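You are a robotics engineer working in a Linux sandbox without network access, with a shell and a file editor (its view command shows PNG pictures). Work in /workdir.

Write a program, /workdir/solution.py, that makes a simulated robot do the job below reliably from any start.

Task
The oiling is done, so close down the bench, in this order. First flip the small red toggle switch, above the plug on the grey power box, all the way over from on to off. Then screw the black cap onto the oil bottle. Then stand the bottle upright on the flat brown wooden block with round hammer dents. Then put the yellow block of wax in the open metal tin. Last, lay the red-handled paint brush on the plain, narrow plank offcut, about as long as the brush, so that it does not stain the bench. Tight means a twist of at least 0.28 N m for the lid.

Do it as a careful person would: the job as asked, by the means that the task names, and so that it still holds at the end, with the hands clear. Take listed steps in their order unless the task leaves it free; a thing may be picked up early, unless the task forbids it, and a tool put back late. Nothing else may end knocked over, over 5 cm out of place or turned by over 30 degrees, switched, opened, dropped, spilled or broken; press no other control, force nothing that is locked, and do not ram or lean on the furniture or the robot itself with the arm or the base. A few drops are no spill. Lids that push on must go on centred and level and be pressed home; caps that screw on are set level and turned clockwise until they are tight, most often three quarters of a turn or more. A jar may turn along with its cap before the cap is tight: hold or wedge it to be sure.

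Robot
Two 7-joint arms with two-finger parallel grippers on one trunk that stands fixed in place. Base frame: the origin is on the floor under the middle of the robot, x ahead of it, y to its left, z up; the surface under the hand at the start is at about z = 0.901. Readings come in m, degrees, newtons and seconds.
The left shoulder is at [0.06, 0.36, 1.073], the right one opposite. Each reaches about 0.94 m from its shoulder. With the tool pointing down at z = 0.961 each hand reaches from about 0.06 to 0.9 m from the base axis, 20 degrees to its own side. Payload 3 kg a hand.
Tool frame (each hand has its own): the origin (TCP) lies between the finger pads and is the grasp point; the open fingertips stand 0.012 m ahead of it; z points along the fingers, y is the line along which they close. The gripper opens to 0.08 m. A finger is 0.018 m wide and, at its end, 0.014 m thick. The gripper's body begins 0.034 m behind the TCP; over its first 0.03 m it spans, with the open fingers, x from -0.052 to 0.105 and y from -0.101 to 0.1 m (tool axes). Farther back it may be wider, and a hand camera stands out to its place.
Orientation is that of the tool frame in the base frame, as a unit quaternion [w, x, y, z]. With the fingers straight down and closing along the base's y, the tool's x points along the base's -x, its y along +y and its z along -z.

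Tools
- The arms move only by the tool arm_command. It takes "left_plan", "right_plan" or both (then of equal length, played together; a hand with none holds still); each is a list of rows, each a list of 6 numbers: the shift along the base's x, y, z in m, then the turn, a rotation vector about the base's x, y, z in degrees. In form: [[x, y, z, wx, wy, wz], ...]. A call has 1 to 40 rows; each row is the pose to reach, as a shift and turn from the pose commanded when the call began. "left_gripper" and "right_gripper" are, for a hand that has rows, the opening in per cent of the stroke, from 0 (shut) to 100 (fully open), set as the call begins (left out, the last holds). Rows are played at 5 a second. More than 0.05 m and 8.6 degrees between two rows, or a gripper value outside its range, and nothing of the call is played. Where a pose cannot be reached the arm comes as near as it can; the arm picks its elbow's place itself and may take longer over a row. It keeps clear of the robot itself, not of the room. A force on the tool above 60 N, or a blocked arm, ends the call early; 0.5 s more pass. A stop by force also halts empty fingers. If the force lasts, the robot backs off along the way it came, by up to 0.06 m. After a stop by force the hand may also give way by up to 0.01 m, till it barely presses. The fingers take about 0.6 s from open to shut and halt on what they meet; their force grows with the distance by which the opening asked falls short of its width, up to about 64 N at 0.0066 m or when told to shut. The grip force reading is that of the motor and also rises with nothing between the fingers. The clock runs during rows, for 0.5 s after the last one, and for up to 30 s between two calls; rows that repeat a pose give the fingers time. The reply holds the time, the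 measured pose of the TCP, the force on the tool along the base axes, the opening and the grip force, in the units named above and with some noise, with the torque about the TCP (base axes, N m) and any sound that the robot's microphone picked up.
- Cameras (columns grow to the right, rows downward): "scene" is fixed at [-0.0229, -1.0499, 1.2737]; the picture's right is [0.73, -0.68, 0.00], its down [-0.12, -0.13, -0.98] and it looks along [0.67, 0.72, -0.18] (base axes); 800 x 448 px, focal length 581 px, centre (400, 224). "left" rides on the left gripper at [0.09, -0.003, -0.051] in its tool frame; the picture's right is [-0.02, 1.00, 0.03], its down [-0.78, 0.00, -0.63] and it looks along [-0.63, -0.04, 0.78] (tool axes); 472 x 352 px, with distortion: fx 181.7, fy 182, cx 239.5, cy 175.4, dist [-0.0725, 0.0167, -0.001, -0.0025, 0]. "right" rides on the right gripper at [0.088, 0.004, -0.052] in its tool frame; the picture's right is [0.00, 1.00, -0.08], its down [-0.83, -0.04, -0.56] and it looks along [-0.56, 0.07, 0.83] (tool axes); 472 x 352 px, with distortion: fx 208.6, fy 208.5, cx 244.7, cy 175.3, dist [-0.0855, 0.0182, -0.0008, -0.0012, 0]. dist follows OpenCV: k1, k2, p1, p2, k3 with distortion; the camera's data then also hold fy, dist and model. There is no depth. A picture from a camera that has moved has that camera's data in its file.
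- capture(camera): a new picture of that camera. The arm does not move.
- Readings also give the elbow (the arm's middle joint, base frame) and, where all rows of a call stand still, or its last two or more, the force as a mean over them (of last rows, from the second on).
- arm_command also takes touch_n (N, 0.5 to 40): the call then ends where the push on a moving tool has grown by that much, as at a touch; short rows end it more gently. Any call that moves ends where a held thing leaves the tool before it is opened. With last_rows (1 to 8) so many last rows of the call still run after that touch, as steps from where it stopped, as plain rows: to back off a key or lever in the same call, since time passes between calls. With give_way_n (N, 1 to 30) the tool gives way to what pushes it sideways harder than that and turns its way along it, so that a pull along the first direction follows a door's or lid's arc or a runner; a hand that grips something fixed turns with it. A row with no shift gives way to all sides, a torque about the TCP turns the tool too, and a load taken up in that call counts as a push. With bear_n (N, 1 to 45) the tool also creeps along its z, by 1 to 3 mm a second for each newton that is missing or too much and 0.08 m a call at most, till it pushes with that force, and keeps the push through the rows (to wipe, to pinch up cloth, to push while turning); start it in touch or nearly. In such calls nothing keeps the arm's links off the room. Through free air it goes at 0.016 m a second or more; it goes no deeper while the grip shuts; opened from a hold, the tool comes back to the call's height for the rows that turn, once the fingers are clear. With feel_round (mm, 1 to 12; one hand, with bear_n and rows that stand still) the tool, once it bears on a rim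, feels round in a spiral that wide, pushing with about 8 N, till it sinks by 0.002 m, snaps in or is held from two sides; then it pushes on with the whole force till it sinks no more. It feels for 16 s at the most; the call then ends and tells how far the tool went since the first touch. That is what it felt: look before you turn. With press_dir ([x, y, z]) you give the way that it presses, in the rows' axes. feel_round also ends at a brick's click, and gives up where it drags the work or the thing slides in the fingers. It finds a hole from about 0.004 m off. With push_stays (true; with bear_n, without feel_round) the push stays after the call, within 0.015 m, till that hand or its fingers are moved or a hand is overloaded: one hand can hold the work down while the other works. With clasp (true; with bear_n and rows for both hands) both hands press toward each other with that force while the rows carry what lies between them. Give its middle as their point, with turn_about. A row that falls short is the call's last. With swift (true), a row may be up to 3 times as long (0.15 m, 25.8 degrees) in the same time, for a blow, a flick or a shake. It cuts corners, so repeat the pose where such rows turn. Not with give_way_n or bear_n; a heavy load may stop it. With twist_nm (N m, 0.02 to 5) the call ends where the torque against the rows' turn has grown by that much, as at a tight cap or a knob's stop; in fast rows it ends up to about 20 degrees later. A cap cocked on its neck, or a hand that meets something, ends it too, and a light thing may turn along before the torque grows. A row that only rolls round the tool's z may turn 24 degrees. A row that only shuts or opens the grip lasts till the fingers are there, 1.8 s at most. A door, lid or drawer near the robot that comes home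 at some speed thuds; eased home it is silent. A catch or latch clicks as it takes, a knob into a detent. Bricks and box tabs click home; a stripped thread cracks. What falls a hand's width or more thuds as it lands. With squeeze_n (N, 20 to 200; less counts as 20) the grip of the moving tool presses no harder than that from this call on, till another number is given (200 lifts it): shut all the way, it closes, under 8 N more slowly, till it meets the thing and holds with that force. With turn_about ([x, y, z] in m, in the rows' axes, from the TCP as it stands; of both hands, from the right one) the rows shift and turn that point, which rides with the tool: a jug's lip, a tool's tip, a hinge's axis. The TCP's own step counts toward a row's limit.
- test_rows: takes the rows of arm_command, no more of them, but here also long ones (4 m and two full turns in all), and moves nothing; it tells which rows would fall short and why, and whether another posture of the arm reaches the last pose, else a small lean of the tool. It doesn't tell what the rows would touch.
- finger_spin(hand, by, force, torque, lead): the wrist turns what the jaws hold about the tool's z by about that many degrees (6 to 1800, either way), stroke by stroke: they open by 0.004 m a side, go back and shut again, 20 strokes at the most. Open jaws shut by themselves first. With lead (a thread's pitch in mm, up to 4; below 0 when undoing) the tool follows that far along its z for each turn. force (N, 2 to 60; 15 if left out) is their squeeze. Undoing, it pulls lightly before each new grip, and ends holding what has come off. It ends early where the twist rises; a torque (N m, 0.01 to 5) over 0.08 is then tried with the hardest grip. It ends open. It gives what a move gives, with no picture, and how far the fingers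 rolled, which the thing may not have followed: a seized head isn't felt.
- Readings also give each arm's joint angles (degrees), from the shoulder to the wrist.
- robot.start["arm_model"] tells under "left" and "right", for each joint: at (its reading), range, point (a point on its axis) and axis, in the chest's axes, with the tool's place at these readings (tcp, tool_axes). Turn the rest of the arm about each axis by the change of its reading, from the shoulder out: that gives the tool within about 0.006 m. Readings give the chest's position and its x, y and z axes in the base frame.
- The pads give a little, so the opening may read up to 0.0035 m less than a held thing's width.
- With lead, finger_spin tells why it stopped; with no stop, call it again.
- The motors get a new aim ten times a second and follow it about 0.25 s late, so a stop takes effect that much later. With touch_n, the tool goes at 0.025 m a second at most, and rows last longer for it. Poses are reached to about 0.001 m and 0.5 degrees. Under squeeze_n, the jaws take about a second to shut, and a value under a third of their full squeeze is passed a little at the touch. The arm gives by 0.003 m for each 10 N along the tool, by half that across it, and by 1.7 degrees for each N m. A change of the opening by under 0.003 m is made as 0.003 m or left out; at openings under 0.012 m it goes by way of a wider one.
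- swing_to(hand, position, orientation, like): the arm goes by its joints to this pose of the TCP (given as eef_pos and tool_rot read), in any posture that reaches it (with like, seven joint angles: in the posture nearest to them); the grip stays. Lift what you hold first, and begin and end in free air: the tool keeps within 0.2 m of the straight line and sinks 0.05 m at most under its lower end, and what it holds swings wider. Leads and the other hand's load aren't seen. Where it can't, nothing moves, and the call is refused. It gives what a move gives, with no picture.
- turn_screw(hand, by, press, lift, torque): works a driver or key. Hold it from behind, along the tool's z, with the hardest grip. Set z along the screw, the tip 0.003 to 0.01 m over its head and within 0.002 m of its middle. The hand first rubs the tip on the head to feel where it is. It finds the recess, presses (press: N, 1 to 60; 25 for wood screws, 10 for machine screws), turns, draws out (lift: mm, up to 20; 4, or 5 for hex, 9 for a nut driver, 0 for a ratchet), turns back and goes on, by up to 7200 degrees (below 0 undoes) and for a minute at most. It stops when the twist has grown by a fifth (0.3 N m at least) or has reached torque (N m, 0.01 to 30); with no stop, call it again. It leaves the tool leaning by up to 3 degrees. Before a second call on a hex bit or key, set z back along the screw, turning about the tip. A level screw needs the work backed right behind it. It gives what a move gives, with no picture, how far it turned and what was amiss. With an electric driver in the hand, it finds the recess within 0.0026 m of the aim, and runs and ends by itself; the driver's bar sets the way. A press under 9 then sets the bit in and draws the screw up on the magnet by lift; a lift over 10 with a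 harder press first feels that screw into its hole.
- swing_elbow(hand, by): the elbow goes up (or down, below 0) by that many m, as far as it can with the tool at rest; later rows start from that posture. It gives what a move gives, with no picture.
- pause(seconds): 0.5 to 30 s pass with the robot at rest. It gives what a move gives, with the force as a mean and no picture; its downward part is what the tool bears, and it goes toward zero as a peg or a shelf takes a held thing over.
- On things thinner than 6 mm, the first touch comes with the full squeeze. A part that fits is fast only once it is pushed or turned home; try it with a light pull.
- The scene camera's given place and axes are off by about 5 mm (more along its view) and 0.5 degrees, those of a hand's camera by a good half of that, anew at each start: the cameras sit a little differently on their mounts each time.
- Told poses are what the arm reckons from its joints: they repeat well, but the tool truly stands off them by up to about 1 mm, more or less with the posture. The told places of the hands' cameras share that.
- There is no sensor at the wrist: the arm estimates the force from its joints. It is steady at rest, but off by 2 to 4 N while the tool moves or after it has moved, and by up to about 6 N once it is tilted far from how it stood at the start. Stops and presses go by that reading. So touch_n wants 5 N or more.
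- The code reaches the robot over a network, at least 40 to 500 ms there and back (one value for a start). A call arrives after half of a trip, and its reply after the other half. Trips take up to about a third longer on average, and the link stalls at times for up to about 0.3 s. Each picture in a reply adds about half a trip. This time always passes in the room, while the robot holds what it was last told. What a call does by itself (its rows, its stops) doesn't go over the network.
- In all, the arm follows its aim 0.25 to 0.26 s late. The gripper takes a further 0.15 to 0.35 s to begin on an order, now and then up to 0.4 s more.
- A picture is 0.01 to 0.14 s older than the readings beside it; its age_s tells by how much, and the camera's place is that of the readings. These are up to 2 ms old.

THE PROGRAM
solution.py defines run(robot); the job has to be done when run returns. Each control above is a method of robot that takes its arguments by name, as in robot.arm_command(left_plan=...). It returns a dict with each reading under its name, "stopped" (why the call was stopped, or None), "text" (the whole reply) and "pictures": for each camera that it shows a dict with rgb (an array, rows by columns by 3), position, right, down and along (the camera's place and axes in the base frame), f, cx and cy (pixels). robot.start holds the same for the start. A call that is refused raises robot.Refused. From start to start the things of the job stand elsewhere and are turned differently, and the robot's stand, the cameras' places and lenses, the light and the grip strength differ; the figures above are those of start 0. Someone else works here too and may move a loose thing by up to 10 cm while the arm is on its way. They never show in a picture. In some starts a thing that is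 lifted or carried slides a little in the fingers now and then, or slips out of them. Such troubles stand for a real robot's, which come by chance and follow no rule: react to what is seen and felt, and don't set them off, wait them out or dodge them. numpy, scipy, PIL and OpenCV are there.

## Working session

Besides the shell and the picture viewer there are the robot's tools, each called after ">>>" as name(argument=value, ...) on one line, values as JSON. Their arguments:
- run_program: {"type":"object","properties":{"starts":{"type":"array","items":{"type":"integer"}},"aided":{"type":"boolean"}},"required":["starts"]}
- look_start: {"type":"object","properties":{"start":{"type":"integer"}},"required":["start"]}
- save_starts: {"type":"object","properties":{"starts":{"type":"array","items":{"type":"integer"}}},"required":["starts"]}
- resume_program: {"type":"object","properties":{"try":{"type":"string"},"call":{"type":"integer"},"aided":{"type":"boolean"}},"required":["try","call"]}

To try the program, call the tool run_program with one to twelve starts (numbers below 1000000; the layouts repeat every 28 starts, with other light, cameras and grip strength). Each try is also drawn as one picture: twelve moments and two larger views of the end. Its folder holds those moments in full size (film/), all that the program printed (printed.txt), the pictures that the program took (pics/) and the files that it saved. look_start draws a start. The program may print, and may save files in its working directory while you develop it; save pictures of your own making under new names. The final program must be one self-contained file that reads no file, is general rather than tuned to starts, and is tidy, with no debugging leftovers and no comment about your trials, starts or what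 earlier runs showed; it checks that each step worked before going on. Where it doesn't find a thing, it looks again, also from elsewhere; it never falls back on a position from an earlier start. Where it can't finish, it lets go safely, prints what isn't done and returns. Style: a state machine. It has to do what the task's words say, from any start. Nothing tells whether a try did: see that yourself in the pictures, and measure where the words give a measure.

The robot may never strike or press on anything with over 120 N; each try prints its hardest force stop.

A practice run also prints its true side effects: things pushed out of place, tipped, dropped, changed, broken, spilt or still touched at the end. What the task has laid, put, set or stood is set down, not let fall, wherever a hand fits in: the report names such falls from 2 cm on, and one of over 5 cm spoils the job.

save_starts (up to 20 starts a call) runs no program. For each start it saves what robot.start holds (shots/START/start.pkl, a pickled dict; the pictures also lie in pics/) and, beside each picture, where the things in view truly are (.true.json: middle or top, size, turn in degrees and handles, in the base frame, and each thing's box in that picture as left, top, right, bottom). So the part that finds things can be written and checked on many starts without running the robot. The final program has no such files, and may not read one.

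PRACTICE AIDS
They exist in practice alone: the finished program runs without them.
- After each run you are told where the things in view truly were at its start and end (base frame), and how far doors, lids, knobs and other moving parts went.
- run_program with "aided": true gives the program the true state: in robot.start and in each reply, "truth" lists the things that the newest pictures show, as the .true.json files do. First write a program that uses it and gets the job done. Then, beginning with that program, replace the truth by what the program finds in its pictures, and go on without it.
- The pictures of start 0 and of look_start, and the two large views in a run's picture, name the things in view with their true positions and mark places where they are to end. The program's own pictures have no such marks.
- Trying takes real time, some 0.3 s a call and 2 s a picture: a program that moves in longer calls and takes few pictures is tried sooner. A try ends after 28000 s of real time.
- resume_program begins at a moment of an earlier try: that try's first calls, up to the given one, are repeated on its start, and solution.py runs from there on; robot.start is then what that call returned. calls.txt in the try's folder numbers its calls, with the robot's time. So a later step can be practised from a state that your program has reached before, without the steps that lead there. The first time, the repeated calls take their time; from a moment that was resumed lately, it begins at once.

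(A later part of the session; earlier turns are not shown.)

```bash
cd /workdir && cat dev/b.sh && wc -l src/*.py && cat src/10_geometry.py src/20_arm.py src/30_views.py
```

```text
#!/bin/bash
# usage: dev/b.sh [extra dev file]  -> traced solution.py ; dev/b.sh final -> clean
cd /workdir
if [ "$1" = final ]; then cat src/*.py > solution.py; else cat src/*.py dev/trace.py $1 > solution.py; fi
python -c "import ast;ast.parse(open('/workdir/solution.py').read())"
  103 src/10_geometry.py
  147 src/20_arm.py
  193 src/30_views.py
  172 src/40_shapes.py
  183 src/50_find.py
  300 src/60_hand.py
  121 src/70_bench.py
  349 src/80_handling.py
  292 src/90_job.py
 1860 total
"""Close down the bench: switch off, cap the oil bottle, put bottle, wax and brush away.

The things are found by fitting their outlines to several pictures of the hand cameras, every
move is checked against a model of the arms and of what stands on the bench, and the job is a
state machine (class Job) whose states each verify their result before handing over.
Lengths are in metres and angles in degrees, in the base frame unless said otherwise.
"""
import itertools
from contextlib import suppress
from dataclasses import dataclass, replace
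from enum import Enum, auto
from functools import partial

import cv2
import numpy as np
from scipy.optimize import least_squares
from scipy.spatial.transform import Rotation

# ---------------------------------------------------------------------------------- geometry

UP = np.array([0.0, 0.0, 1.0])
FINGERS_DOWN = np.diag([-1.0, 1.0, -1.0])


def rot(vector):
    return Rotation.from_rotvec(vector, degrees=True).as_matrix()


def rotvec(matrix):
    return Rotation.from_matrix(matrix).as_rotvec(degrees=True)


def norm(vectors):
    return np.linalg.norm(vectors, axis=-1)


def unit(vectors):
    return vectors / np.maximum(norm(vectors), 1e-12)[..., None]


def wrap(angle, period=360.0):
    return (angle + period / 2) % period - period / 2


def heading(vector):
    return float(np.degrees(np.arctan2(vector[1], vector[0])))


def towards(angle):
    return np.array([np.cos(np.radians(angle)), np.sin(np.radians(angle)), 0.0])


def at_height(point, z):
    return np.array([point[0], point[1], z])


def tool_axes(yaw, tilt=0.0, roll=0.0):
    """Fingers down, the camera facing `yaw`; `tilt` swings the fingertips that way."""
    return rot(yaw * UP) @ rot([0, -tilt, 0]) @ rot([roll, 0, 0]) @ FINGERS_DOWN


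def line(start, end, step=0.04, turn=8.0, long_way=False):
    """Poses from `start` (left out) to `end`; the turn about the vertical can go either way."""
    (p0, r0), (p1, r1) = start, end
    _, _, z, w = Rotation.from_matrix(r1 @ r0.T).as_quat()
    yaw = wrap(2 * np.degrees(np.arctan2(z, w)))
    lean = rotvec(rot(-yaw * UP) @ r1 @ r0.T)
    if long_way:
        yaw -= np.copysign(360, yaw)
    count = int(np.ceil(max(norm(p1 - p0) / step, np.hypot(yaw, norm(lean)) / turn, 1)))
    return [(p0 + t * (p1 - p0), rot(t * yaw * UP) @ rot(t * lean) @ r0)
            for t in np.arange(1, count + 1) / count]


@dataclass
class Solid:
    """An upright box, or without a yaw a cylinder or tube: `half` then holds its radii."""
    top: np.ndarray
    half: tuple
    yaw: float = None
    depth: float = 1.0

    def distance(self, points):
        offset = points - self.top
        if self.yaw is None:
            radius = norm(offset[..., :2])
            gaps = [np.max([radius - self.half[0], *(bore - radius for bore in self.half[1:])], axis=0)]
        else:
            gaps = [np.abs(offset @ towards(self.yaw + 90 * i)) - self.half[i] for i in (0, 1)]
        gaps = np.stack(gaps + [np.maximum(offset[..., 2], -self.depth - offset[..., 2])], axis=-1)
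        return norm(np.maximum(gaps, 0)) + np.minimum(gaps.max(axis=-1), 0)


def least_gaps(centres, radii, solids):
    """For each set of spheres in a stack, its least gap to the solids."""
    gaps = [(solid.distance(centres) - radii).min(axis=1) for solid in solids]
    return np.min([np.ones(len(centres)), *gaps], axis=0)


class Setback(Exception):
    """A step did not work out; the state machine decides what to try next."""


# --------------------------------------------------------------------------------- arm model

FULL_OPENING = 0.08
FINGERTIP = 0.012
WRIST_BEHIND, WRIST_ASIDE = 0.207, 0.088
EASY_WRIST_REACH = 0.695


def tool_pose(readings, side):
    axes = Rotation.from_quat(readings[side + "_tool_rot"], scalar_first=True)
    return np.array(readings[side + "_eef_pos"]), axes.as_matrix()


class ArmModel:
    """Kinematics and a hull of spheres for one arm; the methods work on stacks of postures."""

    def __init__(self, start, side):
        model = start["arm_model"][side]
        chest, origin = np.array(start["chest axes"]).T, np.array(start["chest position"])
        self.mirror = 1 if side == "right" else -1
        self.zero = np.array(model["at"])
        self.low, self.high = np.array(model["range"]).T + [[4], [-4]]
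        self.points = np.array(model["point"]) @ chest.T + origin
        self.axes = unit(np.array(model["axis"]) @ chest.T)
        self.tcp = chest @ model["tcp"] + origin
        self.tool = Rotation.from_matrix(chest @ np.array(model["tool_axes"]).T).as_matrix()
        self.cross = np.array([np.cross(np.eye(3), axis) for axis in self.axes])
        self.shoulder = self.points[0]
        picture, (tcp, tool) = start["pictures"][side], tool_pose(start, side)
        self.lens = tool.T @ (picture["position"] - tcp)
        self.body = self._body_spheres(tool.T @ picture["along"])

    def _body_spheres(self, view_axis):
        """Rows of x, y, z, radius in the tool frame: palm, wrist, camera and the box opposite."""
        spheres = [(x, y, -0.037, 0.003) for x in (-0.015, 0.015)
                   for y in np.linspace(-0.09, 0.09, 13)]
        spheres += [(0, y, -0.058, 0.023) for y in np.linspace(-0.08, 0.08, 9)]
        spheres += [(0, y, z, 0.029) for y in np.linspace(-0.075, 0.075, 5) for z in (-0.085, -0.12)]
        spheres += [(0, 0, z, 0.047) for z in (-0.135, -0.17, -0.207, -0.245)]
        spheres += [(-0.047, y, z, 0.005) for y in (-0.014, 0.014) for z in (-0.048, -0.076)]
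        across = np.cross(view_axis, [0, 1, 0])
        for depth, u, y in itertools.product((0.007, 0.024), (-0.008, 0.008), (-0.008, 0.008)):
            spheres.append((*(self.lens - depth * view_axis + u * across + [0, y, 0]), 0.006))
        spheres.append((0.055, 0, -0.08, 0.01))
        return np.array(spheres)

    @staticmethod
    def finger_spheres(opening):
        profile = ((0.005, 0.007), (0.009, 0.007), (0.009, -0.006), (0.015, -0.016), (0.021, -0.026))
        return np.array([(x, side * (opening / 2 + y), z, 0.005)
                         for side in (-1, 1) for x in (-0.005, 0.005) for y, z in profile])

    def forward(self, joints):
        """TCP, tool axes, joint points and joint axes."""
        turns = np.radians(np.atleast_2d(joints) - self.zero)[..., None, None]
        steps = (np.eye(3) + np.sin(turns) * self.cross
                 + (1 - np.cos(turns)) * (self.cross @ self.cross))
        axes, shift = np.tile(np.eye(3), (len(turns), 1, 1)), np.zeros((len(turns), 3))
        points, directions = [], []
        for j in range(7):
            points.append(axes @ self.points[j] + shift)
            directions.append(axes @ self.axes[j])
            axes = axes @ steps[:, j]
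            shift = points[j] - axes @ self.points[j]
        return (axes @ self.tcp + shift, axes @ self.tool,
                np.stack(points, axis=1), np.stack(directions, axis=1))

    def inverse(self, position, axes, joints, rounds):
        """Damped least squares from `joints`; returns the postures and what they still miss."""
        joints = np.array(np.atleast_2d(joints), float)
        low, high = np.minimum(self.low, joints), np.maximum(self.high, joints)
        for _ in range(rounds):
            tcp, tool, points, directions = self.forward(joints)
            error = np.hstack([position - tcp, np.radians(rotvec(axes @ tool.mT)) / 4])[..., None]
            miss = norm(error[..., 0])
            if miss.max() < 2e-4:
                break
            jacobian = np.concatenate([np.cross(directions, tcp[:, None] - points),
                                       directions / 4], axis=2)
            pull = (jacobian @ error)[..., 0]
            jacobian[((joints <= low) & (pull < 0)) | ((joints >= high) & (pull > 0))] = 0
            damping = (2e-5 + 0.01 * miss + 0.3 * miss ** 2)[:, None, None] * np.eye(6)
            change = jacobian @ np.linalg.solve(jacobian.mT @ jacobian + damping, error)
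            joints = np.clip(joints + np.degrees(change[..., 0]), low, high)
        return joints, miss

    def postures(self, poses):
        """Elbow-up postures for the poses: the index of its pose and the joints, for each."""
        index, seeds = [], []
        for i, (position, axes) in enumerate(poses):
            if self.wrist_reach(position, axes) < EASY_WRIST_REACH + 0.025:
                facing = heading(position - self.shoulder) * self.mirror
                for spin in (-135, 40):
                    index.append(i)
                    seeds.append([facing, 20, 0, 90, 0, 65, spin])
        if not index:
            return np.zeros(0, int), np.zeros((0, 7))
        joints, miss = self.inverse(np.array([poses[i][0] for i in index]),
                                    np.array([poses[i][1] for i in index]), seeds, 45)
        return np.array(index)[miss < 5e-4], joints[miss < 5e-4]

    def follow(self, joints, poses):
        """The postures that the arm passes through along the poses, or None if it falls short."""
        passed = []
        for position, axes in poses:
            after, miss = self.inverse(position, axes, joints, 14)
            if miss[0] > 1e-3 or np.abs(after[0] - joints).max() > 35:
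                return None
            joints = after[0]
            passed.append(joints)
        return np.array(passed)

    def wrist_reach(self, position, axes):
        """The least distance of the wrist from the shoulder with the tool at this pose."""
        flange = axes.T @ (position - self.shoulder) - [0, 0, WRIST_BEHIND]
        return float(np.hypot(flange[2], norm(flange[:2]) - WRIST_ASIDE))

    def drawn_in(self, position, axes):
        """The pose, shifted level towards the shoulder until it is in easy reach."""
        inward = unit(at_height(self.shoulder - position, 0))
        for _ in range(6):
            position = position + inward * max(self.wrist_reach(position, axes) - EASY_WRIST_REACH, 0)
        return position, axes

    def strain(self, joints):
        """A cost that grows as joints come near their limits or the elbow straightens."""
        room = np.minimum(joints - self.low, self.high - joints)
        room[:, 3] = np.minimum(room[:, 3], joints[:, 3] - 27)
        return (np.maximum(1 - room / 22, 0) ** 2).sum(axis=1)

    def hull(self, joints, tool_spheres):
        """Centres (postures by spheres by 3) and radii of the given tool spheres and the arm."""
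        tcp, tool, points, directions = self.forward(joints)
        elbow, wrist, bar = points[:, 3], points[:, 4], self.mirror * directions[:, 5]
        forearm = -self.mirror * directions[:, 4]
        links = [(self.shoulder + t * (points[:, 2] - self.shoulder), 0.062) for t in (0.5, 0.75)]
        links += [(elbow + t * directions[:, 3], 0.057) for t in (-0.06, 0, 0.06)]
        links += [(wrist + t * forearm, 0.057) for t in (0.32, 0.27, 0.22)]
        links += [(wrist + t * bar, 0.05) for t in (0, 0.04, 0.08)]
        links += [(wrist + t * forearm + s * bar, r) for t, s, r in
                  ((0.17, 0.04, 0.045), (0.12, 0.08, 0.035), (0.07, 0.09, 0.035))]
        links.append(((wrist + tcp - WRIST_BEHIND * tool[:, :, 2]) / 2, 0.05))
        centres = np.concatenate([tcp[:, None] + tool_spheres[:, :3] @ tool.mT,
                                  np.stack([centre for centre, _ in links], axis=1)], axis=1)
        return centres, np.r_[tool_spheres[:, 3], [radius for _, radius in links]]


# ---------------------------------------------------------------------------------- pictures

NOMINAL_BENCH = 0.901


@dataclass
class Grid:
    """A square raster on a level plane: columns run along x, rows along y."""
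    centre: np.ndarray
    reach: float
    cell: float

    @property
    def size(self):
        return (2 * int(self.reach / self.cell) + 1,) * 2

    def point(self, pixels, z):
        flat = self.centre[:2] + (np.asarray(pixels, float) - self.size[0] // 2) * self.cell
        return np.concatenate([flat, np.full(flat.shape[:-1] + (1,), z)], axis=-1)


def ramp(values, low, high):
    return np.clip((values - low) / (high - low), 0, 1)


def edge_field(tone):
    """Steps and thin dark lines, whatever their contrast, as vectors of the doubled angle."""
    dx, dy = (cv2.Sobel(tone, -1, i, 1 - i, scale=1 / 8) for i in (1, 0))
    mix = np.full((1, 3), 1 / 3)
    xx, xy, yy, grey = (cv2.transform(image, mix) for image in (dx * dx, dx * dy, dy * dy, tone))
    contrast = cv2.dilate(xx + yy, np.ones((3, 3))) + 0.1 ** 2
    hxx, hxy, hyy = (cv2.Sobel(grey, -1, i, 2 - i, scale=1 / 4) for i in (2, 1, 0))
    valley = (hxx + hyy > 0) / np.sqrt((hxx - hyy) ** 2 + 4 * hxy ** 2 + 4 * (xx + yy) + 0.25 ** 2)
    return cv2.merge([(xx - yy) / contrast, 2 * xy / contrast,
                      (hxx - hyy) * valley, 2 * hxy * valley])


def colour_masks(rgb):
    red, green, blue = cv2.split(cv2.GaussianBlur(rgb, (0, 0), 0.7))
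    total = red + green + blue + 25
    return {"red": ramp((red - green - np.maximum(green - blue, 0)) / total, 0.08, 0.22),
            "yellow": ramp((green - blue - 0.5 * np.abs(red - green)) / total, 0.07, 0.135),
            "green": ramp((green - np.maximum(red, blue)) / total, 0.0, 0.04),
            "grey": ramp((red - blue) / total, 0.13, 0.06),
            "wood": ramp((red - blue) / total, 0.02, 0.07),
            "dark": ramp(total, 230, 130)}


class View:
    """A hand camera's picture, free of lens distortion, with the robot's own parts masked.

    `mount` is the shift and turn by which the camera sits off its told place; all views of
    one camera share it.
    """
    SIZE = (520, 380)

    def __init__(self, picture, mount, spheres, radii):
        self.mount = mount
        self.told_position = np.array(picture["position"])
        self.told_axes = np.array([picture[key] for key in ("right", "down", "along")]).T
        self.focal = picture["f"]
        lens = np.array([[self.focal, 0, picture["cx"]], [0, picture["fy"], picture["cy"]], [0, 0, 1]])
        self.matrix = np.array([[self.focal, 0, self.SIZE[0] / 2],
                                [0, self.focal, self.SIZE[1] / 2], [0, 0, 1]])
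        maps = cv2.initUndistortRectifyMap(lens, np.array(picture["dist"]), None, self.matrix,
                                           self.SIZE, cv2.CV_32FC1)
        raw = np.asarray(picture["rgb"], np.float32)
        self.rgb = cv2.remap(raw, *maps, cv2.INTER_CUBIC, borderMode=cv2.BORDER_REPLICATE).clip(0)
        self.tone = cv2.GaussianBlur(np.sqrt(self.rgb + 8), (0, 0), 0.7)
        self.field, self.colours = edge_field(self.tone), colour_masks(self.rgb)
        self.clear = cv2.remap(np.ones(raw.shape[:2], np.float32), *maps, cv2.INTER_NEAREST)
        self.apply_mount()
        self._mask(spheres, radii)

    def apply_mount(self):
        self.position = self.told_position + self.told_axes @ self.mount[:3]
        self.axes = self.told_axes @ rot(self.mount[3:])

    def _mask(self, spheres, radii):
        pixels = np.stack(np.meshgrid(*(np.arange(0, n, 4) + 1.5 for n in self.SIZE)), axis=-1)
        offsets, radii = spheres - self.position, radii + 0.002
        outside = norm(offsets) > radii + 0.03
        edge = np.sqrt(1 - (radii[outside] / norm(offsets[outside])) ** 2)
        free = (unit(self.rays(pixels)) @ unit(offsets[outside]).T < edge).all(axis=-1)
        self.clear *= cv2.resize(free.astype(np.float32), self.SIZE, interpolation=cv2.INTER_NEAREST)

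    def hide(self, thing):
        """Mask what lies behind a thing, slice by slice along its length."""
        points = thing.outline[np.argsort(thing.shape.outline[:, 0])]
        pixels = self.project(points[(points - self.position) @ self.axes[:, 2] > 0.02]).astype(np.int32)
        step = len(points) // 8
        for first in range(0, len(pixels), step):
            cv2.fillConvexPoly(self.clear, cv2.convexHull(pixels[first:first + 2 * step]), 0)

    def shows(self, points):
        return self.sample(self.clear, self.project(points)) > 0.99

    def project(self, points):
        seen = (points - self.position) @ self.axes @ self.matrix.T
        return np.where(seen[..., 2:] > 0.02, seen[..., :2] / np.maximum(seen[..., 2:], 0.02), -99)

    def rays(self, pixels):
        flat = (pixels - self.matrix[:2, 2]) / self.focal
        return flat @ self.axes[:, :2].T + self.axes[:, 2]

    def on_plane(self, pixels, z):
        rays = self.rays(pixels)
        return self.position + rays * (z - self.position[2]) / np.minimum(rays[..., 2:], -1e-3)

    @staticmethod
    def sample(image, pixels):
        spots = pixels.reshape(-1, pixels.shape[-2], 2).astype(np.float32)
        return cv2.remap(image, spots, None, cv2.INTER_LINEAR).reshape(pixels.shape[:-1]
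                                                                       + image.shape[2:])

    def from_above(self, image, grid, z):
        """The image as it would be laid out on the level plane at height z."""
        plane = np.column_stack([[grid.cell, 0, 0], [0, grid.cell, 0],
                                 grid.point([0, 0], z) - self.position])
        return cv2.warpPerspective(image, self.matrix @ self.axes.T @ plane, grid.size,
                                   flags=cv2.INTER_LINEAR | cv2.WARP_INVERSE_MAP)

    def clear_from_above(self, grid, z):
        """Where that plane is seen unmasked and not at too flat an angle."""
        columns, rows = np.meshgrid(*(np.arange(n, dtype=np.float32) - n / 2 for n in self.SIZE))
        down = -(columns * self.axes[2, 0] + rows * self.axes[2, 1] + self.focal * self.axes[2, 2])
        steep = down > 0.4 * np.sqrt(columns ** 2 + rows ** 2 + self.focal ** 2)
        return cv2.erode(self.from_above(self.clear * steep, grid, z), np.ones((5, 5)))


def matched_spots(views, grid):
    """Corners that two views both show near the bench top: view, pixel, other view, pixel."""
    half, slack = 7, 9
    flats = [view.from_above(view.tone.mean(axis=2), grid, NOMINAL_BENCH) for view in views]
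    masks = [cv2.erode(view.clear_from_above(grid, NOMINAL_BENCH), np.ones((21, 21))) > 0.9
             for view in views]
    border = half + slack
    pairs = []
    for i, flat in enumerate(flats):
        inner = np.zeros(flat.shape, np.uint8)
        inner[border:-border, border:-border] = masks[i][border:-border, border:-border]
        corners = cv2.goodFeaturesToTrack(flat, 350, 0.001, 8, mask=inner, blockSize=7)
        for x, y in [] if corners is None else corners[:, 0].astype(int):
            patch = flat[y - half:y + half + 1, x - half:x + half + 1]
            for j in (j for j in range(len(views)) if j != i and masks[j][y, x]):
                window = flats[j][y - border:y + border + 1, x - border:x + border + 1]
                fit = cv2.matchTemplate(window, patch, cv2.TM_CCOEFF_NORMED)
                _, best, _, (u, v) = cv2.minMaxLoc(fit)
                if best < 0.88 or min(u, v) == 0 or max(u, v) == 2 * slack:
                    continue
                near = fit[v - 1:v + 2, u - 1:u + 2].astype(float)
                slope = np.array([near[1, 2] - near[1, 0], near[2, 1] - near[0, 1]]) / 2
                skew = (near[0, 2] + near[2, 0] - near[0, 0] - near[2, 2]) / 4
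                bend = np.array([[2 * best - near[1, 0] - near[1, 2], skew],
                                 [skew, 2 * best - near[0, 1] - near[2, 1]]])
                if np.linalg.eigvalsh(bend)[0] > max(0.015, 1 - best):
                    there = np.array([x + u, y + v]) - slack + np.linalg.solve(bend, slope)
                    pairs.append((i, views[i].project(grid.point([x, y], NOMINAL_BENCH)),
                                  j, views[j].project(grid.point(there, NOMINAL_BENCH))))
    return pairs


def calibrate(views, mounts, grid):
    """Set the cameras' mounts so that the views agree; returns the height of the bench top."""
    pairs = matched_spots(views, grid)
    if len(pairs) < 30:
        raise Setback("the pictures show too little of the bench")
    first, first_pixels, second, second_pixels = map(np.array, zip(*pairs))
    owners, pixels = np.r_[first, second], np.r_[first_pixels, second_pixels]
    spread = np.r_[np.tile([0.003] * 3 + [0.3] * 3, len(mounts)), 0.01]

    def misfits(values, softness):
        for k, mount in enumerate(mounts):
            mount[:] = (values * spread)[6 * k:6 * k + 6]
        spots, slants = np.zeros((2, len(owners), 2))
        for i, view in enumerate(views):
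            view.apply_mount()
            points = view.on_plane(pixels[owners == i], NOMINAL_BENCH + values[-1] * spread[-1])
            spots[owners == i] = points[:, :2]
            slants[owners == i] = (points - view.position)[:, :2] / (view.position - points)[:, 2:]
        apart, parallax = np.subtract(*np.split(spots, 2)), unit(np.subtract(*np.split(slants, 2)))
        sideways = (apart[:, 0] * parallax[:, 1] - apart[:, 1] * parallax[:, 0]) / softness
        upward = (apart * parallax).sum(axis=1) / softness
        errors = np.r_[sideways, upward]
        return np.r_[errors / np.sqrt(1 + errors ** 2), values * 0.0007 / softness]

    values = np.zeros(len(spread))
    for softness in (0.006, 0.003, 0.0015):
        values = least_squares(misfits, values, args=(softness,), max_nfev=25).x
    misfits(values, 1)
    return NOMINAL_BENCH + values[-1] * spread[-1]
```

```bash
cd /workdir && cat src/40_shapes.py src/50_find.py
```

```text
# ------------------------------------------------------------------------------------ shapes
#
# An outline is an array of samples: point, tangent, the normals of the two faces that meet
# there, and the kind of edge. A shape's origin is the middle of its foot.

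STEP, DARK_LINE, SILHOUETTE = 0, 1, 2

CAP_RADIUS, CAP_HEIGHT = 0.016, 0.016
BOTTLE_RADIUS, BOTTLE_HEIGHT, CAPPED_HEIGHT = 0.032, 0.168, 0.173
TIN_RADIUS, TIN_BORE, TIN_HEIGHT, TIN_FLOOR = 0.0425, 0.0405, 0.062, 0.004
WAX_SIZE = np.array([0.065, 0.040, 0.024])
BLOCK_SIZE = np.array([0.161, 0.111, 0.025])
OFFCUT_SIZE = np.array([0.235, 0.068, 0.034])
BRUSH_SIZE = np.array([0.220, 0.051, 0.017])
LEVER_HEIGHT, LEVER_LENGTH, LEVER_THROW = 0.200, 0.030, 25.0


def segment(a, b, faces=(UP, UP), kind=STEP, count=None):
    a, b = np.array(a, float), np.array(b, float)
    count = count or int(np.clip(norm(b - a) / 0.008, 2, 12))
    return np.array([[*(a + t * (b - a)), *unit(b - a), *faces[0], *faces[1], kind]
                     for t in (np.arange(count) + 0.5) / count])


def polyline(corners, face=UP):
    return np.vstack([segment(a, b, (face, face)) for a, b in zip(corners, corners[1:])])


def circle(radius, z, on_wall=False, kind=STEP, count=32):
    return np.array([[*(radius * towards(a) + z * UP), *towards(a + 90),
                      *np.tile(towards(a) if on_wall else UP, 2), kind]
                     for a in np.arange(count) * 360 / count])


def flanks(radius, low, high, count):
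    return np.vstack([segment(radius * towards(a) + low * UP, radius * towards(a) + high * UP,
                              (towards(a - 5), towards(a + 5)), SILHOUETTE, count)
                      for a in range(0, 360, 10)])


def box_outline(size):
    axes, parts = np.eye(3), []
    for (i, j, k), a, b in itertools.product(((0, 1, 2), (1, 2, 0), (2, 0, 1)), (-1, 1), (-1, 1)):
        middle = (a * axes[j] + b * axes[k] + UP) * size / 2
        parts.append(segment(middle - axes[i] * size / 2, middle + axes[i] * size / 2,
                             (a * axes[j], b * axes[k])))
    return np.vstack(parts)


def ring(radius, z):
    return circle(radius, z, count=10)[:, :3]


def lattice(xs, ys, zs):
    return np.array(list(itertools.product(xs, ys, zs)), float)


@dataclass(eq=False)
class Shape:
    """What a thing looks like and how much room it takes."""
    outline: np.ndarray
    patches: list           # (colour, points that show it); "not ..." for points that don't
    level: float            # height of the part by which it is first spotted
    solids: list            # (x, y, top, half sizes or radii)
    period: float = 0.0     # turn after which it looks the same; 0 if round
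    scales: tuple = (1.0,)
    upright: bool = False   # its turn shows in its front only, not from above
    least: float = 0.17     # the lowest score that counts as seen
    tumbled: tuple = ()     # its shapes when it lies on another face


def box_shape(size, colour, **options):
    inside = lattice((-0.3, 0, 0.3), (-0.25, 0.25), (1,)) * size
    return Shape(box_outline(size), [(colour, inside)], size[2],
                 [(0, 0, size[2], size[:2] / 2)], 180, **options)


def cap_shape(foot):
    top = foot + CAP_HEIGHT
    outline = [circle(CAP_RADIUS - 0.0005, top), circle(CAP_RADIUS, foot, on_wall=True),
               flanks(CAP_RADIUS, foot, top, 3)]
    patches = [("grey", ring(0.008, top)), ("dark", ring(0.013, foot + 0.004))]
    if not foot:
        patches.append(("not dark", ring(0.036, CAP_HEIGHT / 2)))
    return Shape(np.vstack(outline), patches, top, [(0, 0, top, (CAP_RADIUS,))])


def bottle_shape(capped):
    body = [flanks(BOTTLE_RADIUS - 0.0005, 0.01, 0.105, 6), circle(0.031, 0.105, count=16),
            circle(0.0315, 0.033, on_wall=True, count=16)]
    solids = [(0, 0, 0.12, (0.037,)), (0, 0, 0.14, (0.03,)), (0, 0, CAPPED_HEIGHT, (0.018,))]
    if capped:
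        cap = cap_shape(CAPPED_HEIGHT - CAP_HEIGHT)
        return Shape(np.vstack([cap.outline, *body]), cap.patches, cap.level, solids)
    collar = circle(0.014, 0.153, kind=DARK_LINE, count=40)
    return Shape(np.vstack([collar, *body]), [("wood", lattice([0], [0], [0.03, 0.06]))], 0.153, solids)


def tin_shape():
    outline = [circle(TIN_RADIUS, TIN_HEIGHT, count=48), circle(TIN_BORE, TIN_HEIGHT, count=24),
               circle(TIN_RADIUS, 0, on_wall=True), flanks(TIN_RADIUS - 0.0005, 0, TIN_HEIGHT, 5)]
    return Shape(np.vstack(outline), [("grey", ring(0.028, TIN_HEIGHT))],
                 TIN_HEIGHT, [(0, 0, TIN_HEIGHT, (TIN_RADIUS, TIN_BORE - 0.0035))])


def brush_shape():
    z = BRUSH_SIZE[2] / 2 + 0.001
    side = [(-0.112, 0.005), (-0.102, 0.0135), (-0.081, 0.015), (-0.038, 0.0095),
            (-0.021, 0.013), (0.014, 0.025), (0.106, 0.025)]
    corners = [(x, y, z) for x, y in side] + [(x, -y, z) for x, y in side[::-1]]
    outline = [polyline(corners + corners[:1])]
    outline += [segment((x, -0.022, 0.016), (x, 0.022, 0.016)) for x in (0.014, 0.054)]
    handle = lattice((-0.09, -0.07, -0.05, -0.03, -0.01, 0.005), (-0.005, 0.005), [z])
    head = lattice((0.03, 0.07, 0.095), (-0.012, 0.012), [z])
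    return Shape(np.vstack(outline), [("red", handle), ("grey", head)], z,
                 [(-0.06, 0, 0.017, (0.05, 0.015)), (0.05, 0, 0.017, (0.06, 0.026))], 360)


def charger_shape():
    rails = polyline([(-0.055, -0.030, 0.054), (0.067, -0.030, 0.054),
                      (0.067, 0.058, 0.054), (-0.055, 0.058, 0.054)])
    top = lattice((-0.04, 0), (-0.055, 0, 0.03), [0.054])
    return Shape(box_outline(np.array([0.146, 0.146, 0.042])),
                 [("green", rails[:, :3]), ("not green", top), ("grey", top)], 0.054,
                 [(-0.003, 0, 0.054, (0.079, 0.076))], 360)


def beam_shape():
    """The end of the timber that lies along the bench, with its mortise; x runs along it."""
    top = 0.12
    end = [(0.3, -0.07, top), (0, -0.07, top), (0, 0.07, top), (0.3, 0.07, top)]
    mortise = [(0.044, -0.019, top), (0.044, 0.019, top), (0.136, 0.019, top), (0.136, -0.019, top)]
    return Shape(np.vstack([polyline(end), polyline(mortise + mortise[:1])]),
                 [("dark", lattice((0.06, 0.09, 0.12), [0], [top])),
                  ("not dark", lattice((0.02, 0.09, 0.16), (-0.045, 0.045), [top]))], top,
                 [(0.4, 0, top, (0.4, 0.07)), (0.26, 0, 0.195, (0.07, 0.03)),
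                  (0.45, 0.13, 0.072, (0.3, 0.07))], 360)


def lever_axis(angle, shares):
    return LEVER_HEIGHT * UP - np.outer(shares, LEVER_LENGTH * rot([0, angle, 0])[:, 0])


def power_box_shape(angle):
    """The box on its post, x pointing into its face, with the lever `angle` above level."""
    front = [-1.0, 0, 0]
    face = [(0, -0.052, 0.09), (0, -0.052, 0.248), (0, 0.052, 0.248), (0, 0.052, 0.09)]
    socket = [(-0.009, -0.042, 0.09), (-0.009, -0.042, 0.155),
              (-0.009, 0.042, 0.155), (-0.009, 0.042, 0.09)]
    lever = box_outline(np.array([LEVER_LENGTH, 0.011, 0.008]))
    lever[:, :3] -= [LEVER_LENGTH / 2, 0, 0.004]
    lever[:, :12] = (lever[:, :12].reshape(-1, 3) @ rot([0, angle, 0]).T).reshape(-1, 12)
    lever[:, 2] += LEVER_HEIGHT
    red = lever_axis(angle, (0.4, 0.6, 0.8))
    beside = lattice([0], (-0.035, 0.035), (0.18, 0.2, 0.225))
    return Shape(np.vstack([polyline(face, front), polyline(socket, front), lever]),
                 [("red", red), ("not red", beside), ("grey", beside)], red[1, 2],
                 [(0.025, 0, 0.25, (0.025, 0.054)), (0.07, 0, 0.272, (0.025, 0.072)),
                  (0.022, -0.075, 0.23, (0.012, 0.025)), (-0.02, 0, 0.14, (0.02, 0.022)),
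                  (-0.005, 0, 0.158, (0.006, 0.044))], 360, upright=True)


SHAPES = {"power box": power_box_shape(LEVER_THROW), "beam": beam_shape(),
          "bottle": bottle_shape(capped=False), "charger": charger_shape(), "tin": tin_shape(),
          "block": box_shape(BLOCK_SIZE, "wood", scales=(0.94, 1.0, 1.06), least=0.3),
          "offcut": box_shape(OFFCUT_SIZE, "wood", scales=(0.94, 1.0, 1.06), least=0.3),
          "wax": box_shape(WAX_SIZE, "yellow", tumbled=(box_shape(WAX_SIZE[[0, 2, 1]], "yellow"),)),
          "cap": cap_shape(0), "brush": brush_shape()}
SWITCHED_OFF = power_box_shape(-LEVER_THROW)
CAPPED_BOTTLE = bottle_shape(capped=True)


# ---------------------------------------------------------------------------- finding things


@dataclass(eq=False)
class Thing:
    """A shape at a place."""
    shape: Shape
    position: np.ndarray
    axes: np.ndarray
    scale: float = 1.0
    score: float = 0.0

    @property
    def yaw(self):
        return heading(self.axes[:, 0])

    def point(self, local):
        return self.position + self.scale * np.asarray(local) @ self.axes.T

    @property
    def outline(self):
        return self.point(self.shape.outline[:, :3])

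    def solids(self):
        yaw = self.yaw if self.shape.period else None
        return [Solid(self.point([x, y, top]), self.scale * np.array(half), yaw, self.scale * top)
                for x, y, top, half in self.shape.solids]

    def twins(self):
        """The thing at each of the turns at which it is the same."""
        return [replace(self, axes=self.axes @ rot(angle * UP))
                for angle in np.arange(0, 360, self.shape.period or 15)]


def in_sight(points, eye, screens):
    """Which of the points no solid hides from the eye."""
    rays = points[:, None] + np.linspace(0.015, 0.24, 16)[:, None] * unit(eye - points)[:, None]
    middle, spread = rays.mean(axis=0), norm(np.ptp(points, axis=0))
    free = np.ones(len(points), bool)
    for solid in screens:
        if solid.distance(middle).min() < spread:
            free &= solid.distance(rays).min(axis=1) > 0
    return free


class Evidence:
    """Rates places close to a guess by how well the shape's edges and colours fit the views."""

    def __init__(self, guess, views, screens=()):
        self.shape, self.parts, self.screens = guess.shape, [], screens
        outline, glimpses = guess.shape.outline, 0.0
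        points, kind = guess.outline, outline[:, 12]
        for view in views:
            eye = unit(view.position - points) @ guess.axes
            first, second = ((eye * outline[:, i:i + 3]).sum(axis=1) for i in (6, 9))
            shown = np.where(kind == SILHOUETTE, first * second < 0, np.maximum(first, second) > 0.12)
            pixels = view.project(points)
            run = view.project(guess.point(outline[:, :3] + 1e-3 * outline[:, 3:6])) - pixels
            seen = shown & view.shows(points)
            seen &= in_sight(points, view.position, screens if seen.any() else ())
            if seen.sum() < max(0.3 * shown.sum(), 6):
                continue
            doubled = -(unit(run[seen]) @ [1, 1j]) ** 2
            wanted = np.column_stack([doubled.real, doubled.imag])
            dark = (kind[seen] == DARK_LINE)[:, None]
            weight = view.focal / norm(view.position - points).mean() / shown.sum()
            self.parts.append((view, outline[seen, :3], np.hstack([wanted * ~dark, wanted * dark]), weight))
            glimpses += seen.sum() / shown.sum()
        self.support = glimpses / (glimpses + 0.1 * len(views))

    def rate(self, things):
        positions = np.array([thing.position for thing in things])[:, None]
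        frames = np.array([thing.scale * thing.axes.T for thing in things])
        edges, total = np.zeros(len(things)), 1e-9
        for view, points, wanted, weight in self.parts:
            field = view.sample(view.field, view.project(positions + points @ frames))
            edges += weight * (field * wanted).sum(axis=(1, 2))
            total += weight * len(points)
        return edges / total

    def colours(self, thing):
        """The geometric mean, over the shape's patches, of the share that has the right colour."""
        shares = []
        for colour, points in self.shape.patches:
            right = total = 1e-9
            for view, *_ in self.parts:
                pixels = view.project(thing.point(points))
                clear = view.sample(view.clear, pixels)
                clear *= in_sight(thing.point(points), view.position, self.screens)
                found = view.sample(view.colours[colour.split()[-1]], pixels)
                right += (clear * (1 - found if colour.startswith("not") else found)).sum()
                total += clear.sum()
            shares.append(right / total)
        return float(np.prod(shares) ** (1 / len(shares)))


def refine(guess, views, screens=(), step=0.003, shifts=(0, 1), turns=None):
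    """Climb to the best fit, shifting along and turning about the thing's own given axes."""
    shape, axes = guess.shape, np.eye(3)
    size = norm(np.ptp(shape.outline[:, :2], axis=0)) / 2
    if turns is None:
        turns = (2,) if shape.period else ()
    evidence, best, edges = Evidence(guess, views, screens), guess, 0.0
    for _ in range(22):
        options = [best]
        for amount in (-step, -step / 3, step / 3, step):
            options += [replace(best, position=best.position + amount * best.axes[:, i]) for i in shifts]
            options += [replace(best, axes=best.axes @ rot(np.degrees(amount / size) * axes[i]))
                        for i in turns]
            if len(shape.scales) > 1:
                options.append(replace(best, scale=np.clip(best.scale + amount / size, 0.89, 1.11)))
        rates = evidence.rate(options)
        best, edges = options[rates.argmax()], rates.max()
        if rates.argmax() == 0:
            step /= 3
            if step < 2e-4:
                break
    return replace(best, score=edges * evidence.colours(best) * evidence.support)


def candidates(shape, views, grid, foot, count):
    """Rough places where the views, laid on the plane of the shape's level, agree with it."""
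    z, margin = foot + shape.level, int(0.32 / grid.cell)
    patches = [patch for patch in shape.patches if patch[0].endswith(shape.patches[0][0])]
    layers, cover = np.zeros(grid.size + (4 + len(patches),), np.float32), 0.15 * len(views)
    for view in views:
        clear = view.clear_from_above(grid, z)[..., None]
        maps = [view.from_above(view.colours[colour.split()[-1]], grid, z) for colour, _ in patches]
        layers += clear * np.dstack([edge_field(view.from_above(view.tone, grid, z)), *maps])
        cover = cover + clear
    layers = [np.pad(cv2.GaussianBlur(layer, (0, 0), 0.6), margin) for layer in cv2.split(layers / cover)]
    outline = shape.outline[(np.abs(shape.outline[:, 2] - shape.level) < 1e-4)
                            & (np.abs(shape.outline[:, 5]) < 0.1)]
    variants = list(itertools.product(np.arange(0, shape.period or 1, 4.0), shape.scales))
    best, which = np.full(grid.size, -9, np.float32), np.zeros(grid.size, int)
    for index, (yaw, scale) in enumerate(variants):
        turn = rot(yaw * UP)[:2].T
        doubled = -(outline[:, 3:6] @ turn @ [1, 1j]) ** 2 / max(len(outline), 1)
        terms = [(2 * int(row[12]) + i, row[:3], weight) for row, both in zip(outline, doubled)
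                 for i, weight in enumerate((both.real, both.imag))]
        terms += [(4 + i, point, (-0.25 if colour.startswith("not") else 0.25) / len(points))
                  for i, (colour, points) in enumerate(patches) for point in points]
        total = np.zeros(grid.size, np.float32)
        for layer, point, weight in terms:
            x, y = margin + np.rint(scale * point @ turn / grid.cell).astype(int)
            cv2.scaleAdd(layers[layer][y:y + len(total), x:x + len(total)], weight, total, total)
        which[total > best] = index
        best = np.maximum(best, total)
    found = []
    for _ in range(count):
        _, _, _, (x, y) = cv2.minMaxLoc(best)
        yaw, scale = variants[which[y, x]]
        found.append(Thing(shape, grid.point([x, y], foot), rot(yaw * UP), scale))
        cv2.circle(best, (x, y), int(0.012 / grid.cell), -9, -1)
    return found


def upright_candidates(shape, views, grid, foot, count):
    """Rough places from small spots of the shape's colour, each turned to where it fits best."""
    colour, local = shape.patches[0][0], shape.patches[0][1].mean(axis=0)
    spots, found = [], []
    for view in views:
        tint = view.colours[colour] * view.clear
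        plain = cv2.blur(np.maximum(view.colours["grey"], view.colours["dark"]), (21, 21))
        _, _, sizes, pixels = cv2.connectedComponentsWithStats((tint > 0.4).astype(np.uint8))
        merits = view.sample((tint - cv2.blur(tint, (21, 21))) * plain, pixels)
        spots += [(merit, spot) for merit, spot, area in
                  zip(merits, view.on_plane(pixels, foot + shape.level), sizes[:, cv2.CC_STAT_AREA])
                  if 3 < area < 600 and norm(spot[:2] - grid.centre[:2]) < grid.reach]
    for _, spot in sorted(spots, key=lambda entry: -entry[0])[:3 * count]:
        turns = [rot((heading(spot) + angle) * UP) for angle in range(-60, 61, 4)]
        options = [Thing(shape, spot - axes @ local, axes) for axes in turns]
        found.append(options[Evidence(options[len(options) // 2], views).rate(options).argmax()])
    return found


def search(shape, views, centre, reach, screens=()):
    """The best fits of a shape that stands on the level plane around a centre."""
    grid = Grid(centre, reach, 0.003 if reach > 0.25 else 0.002)
    guesses = (upright_candidates if shape.upright else candidates)(shape, views, grid, centre[2], 6)
    return [refine(guess, views, screens) for guess in guesses]
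```

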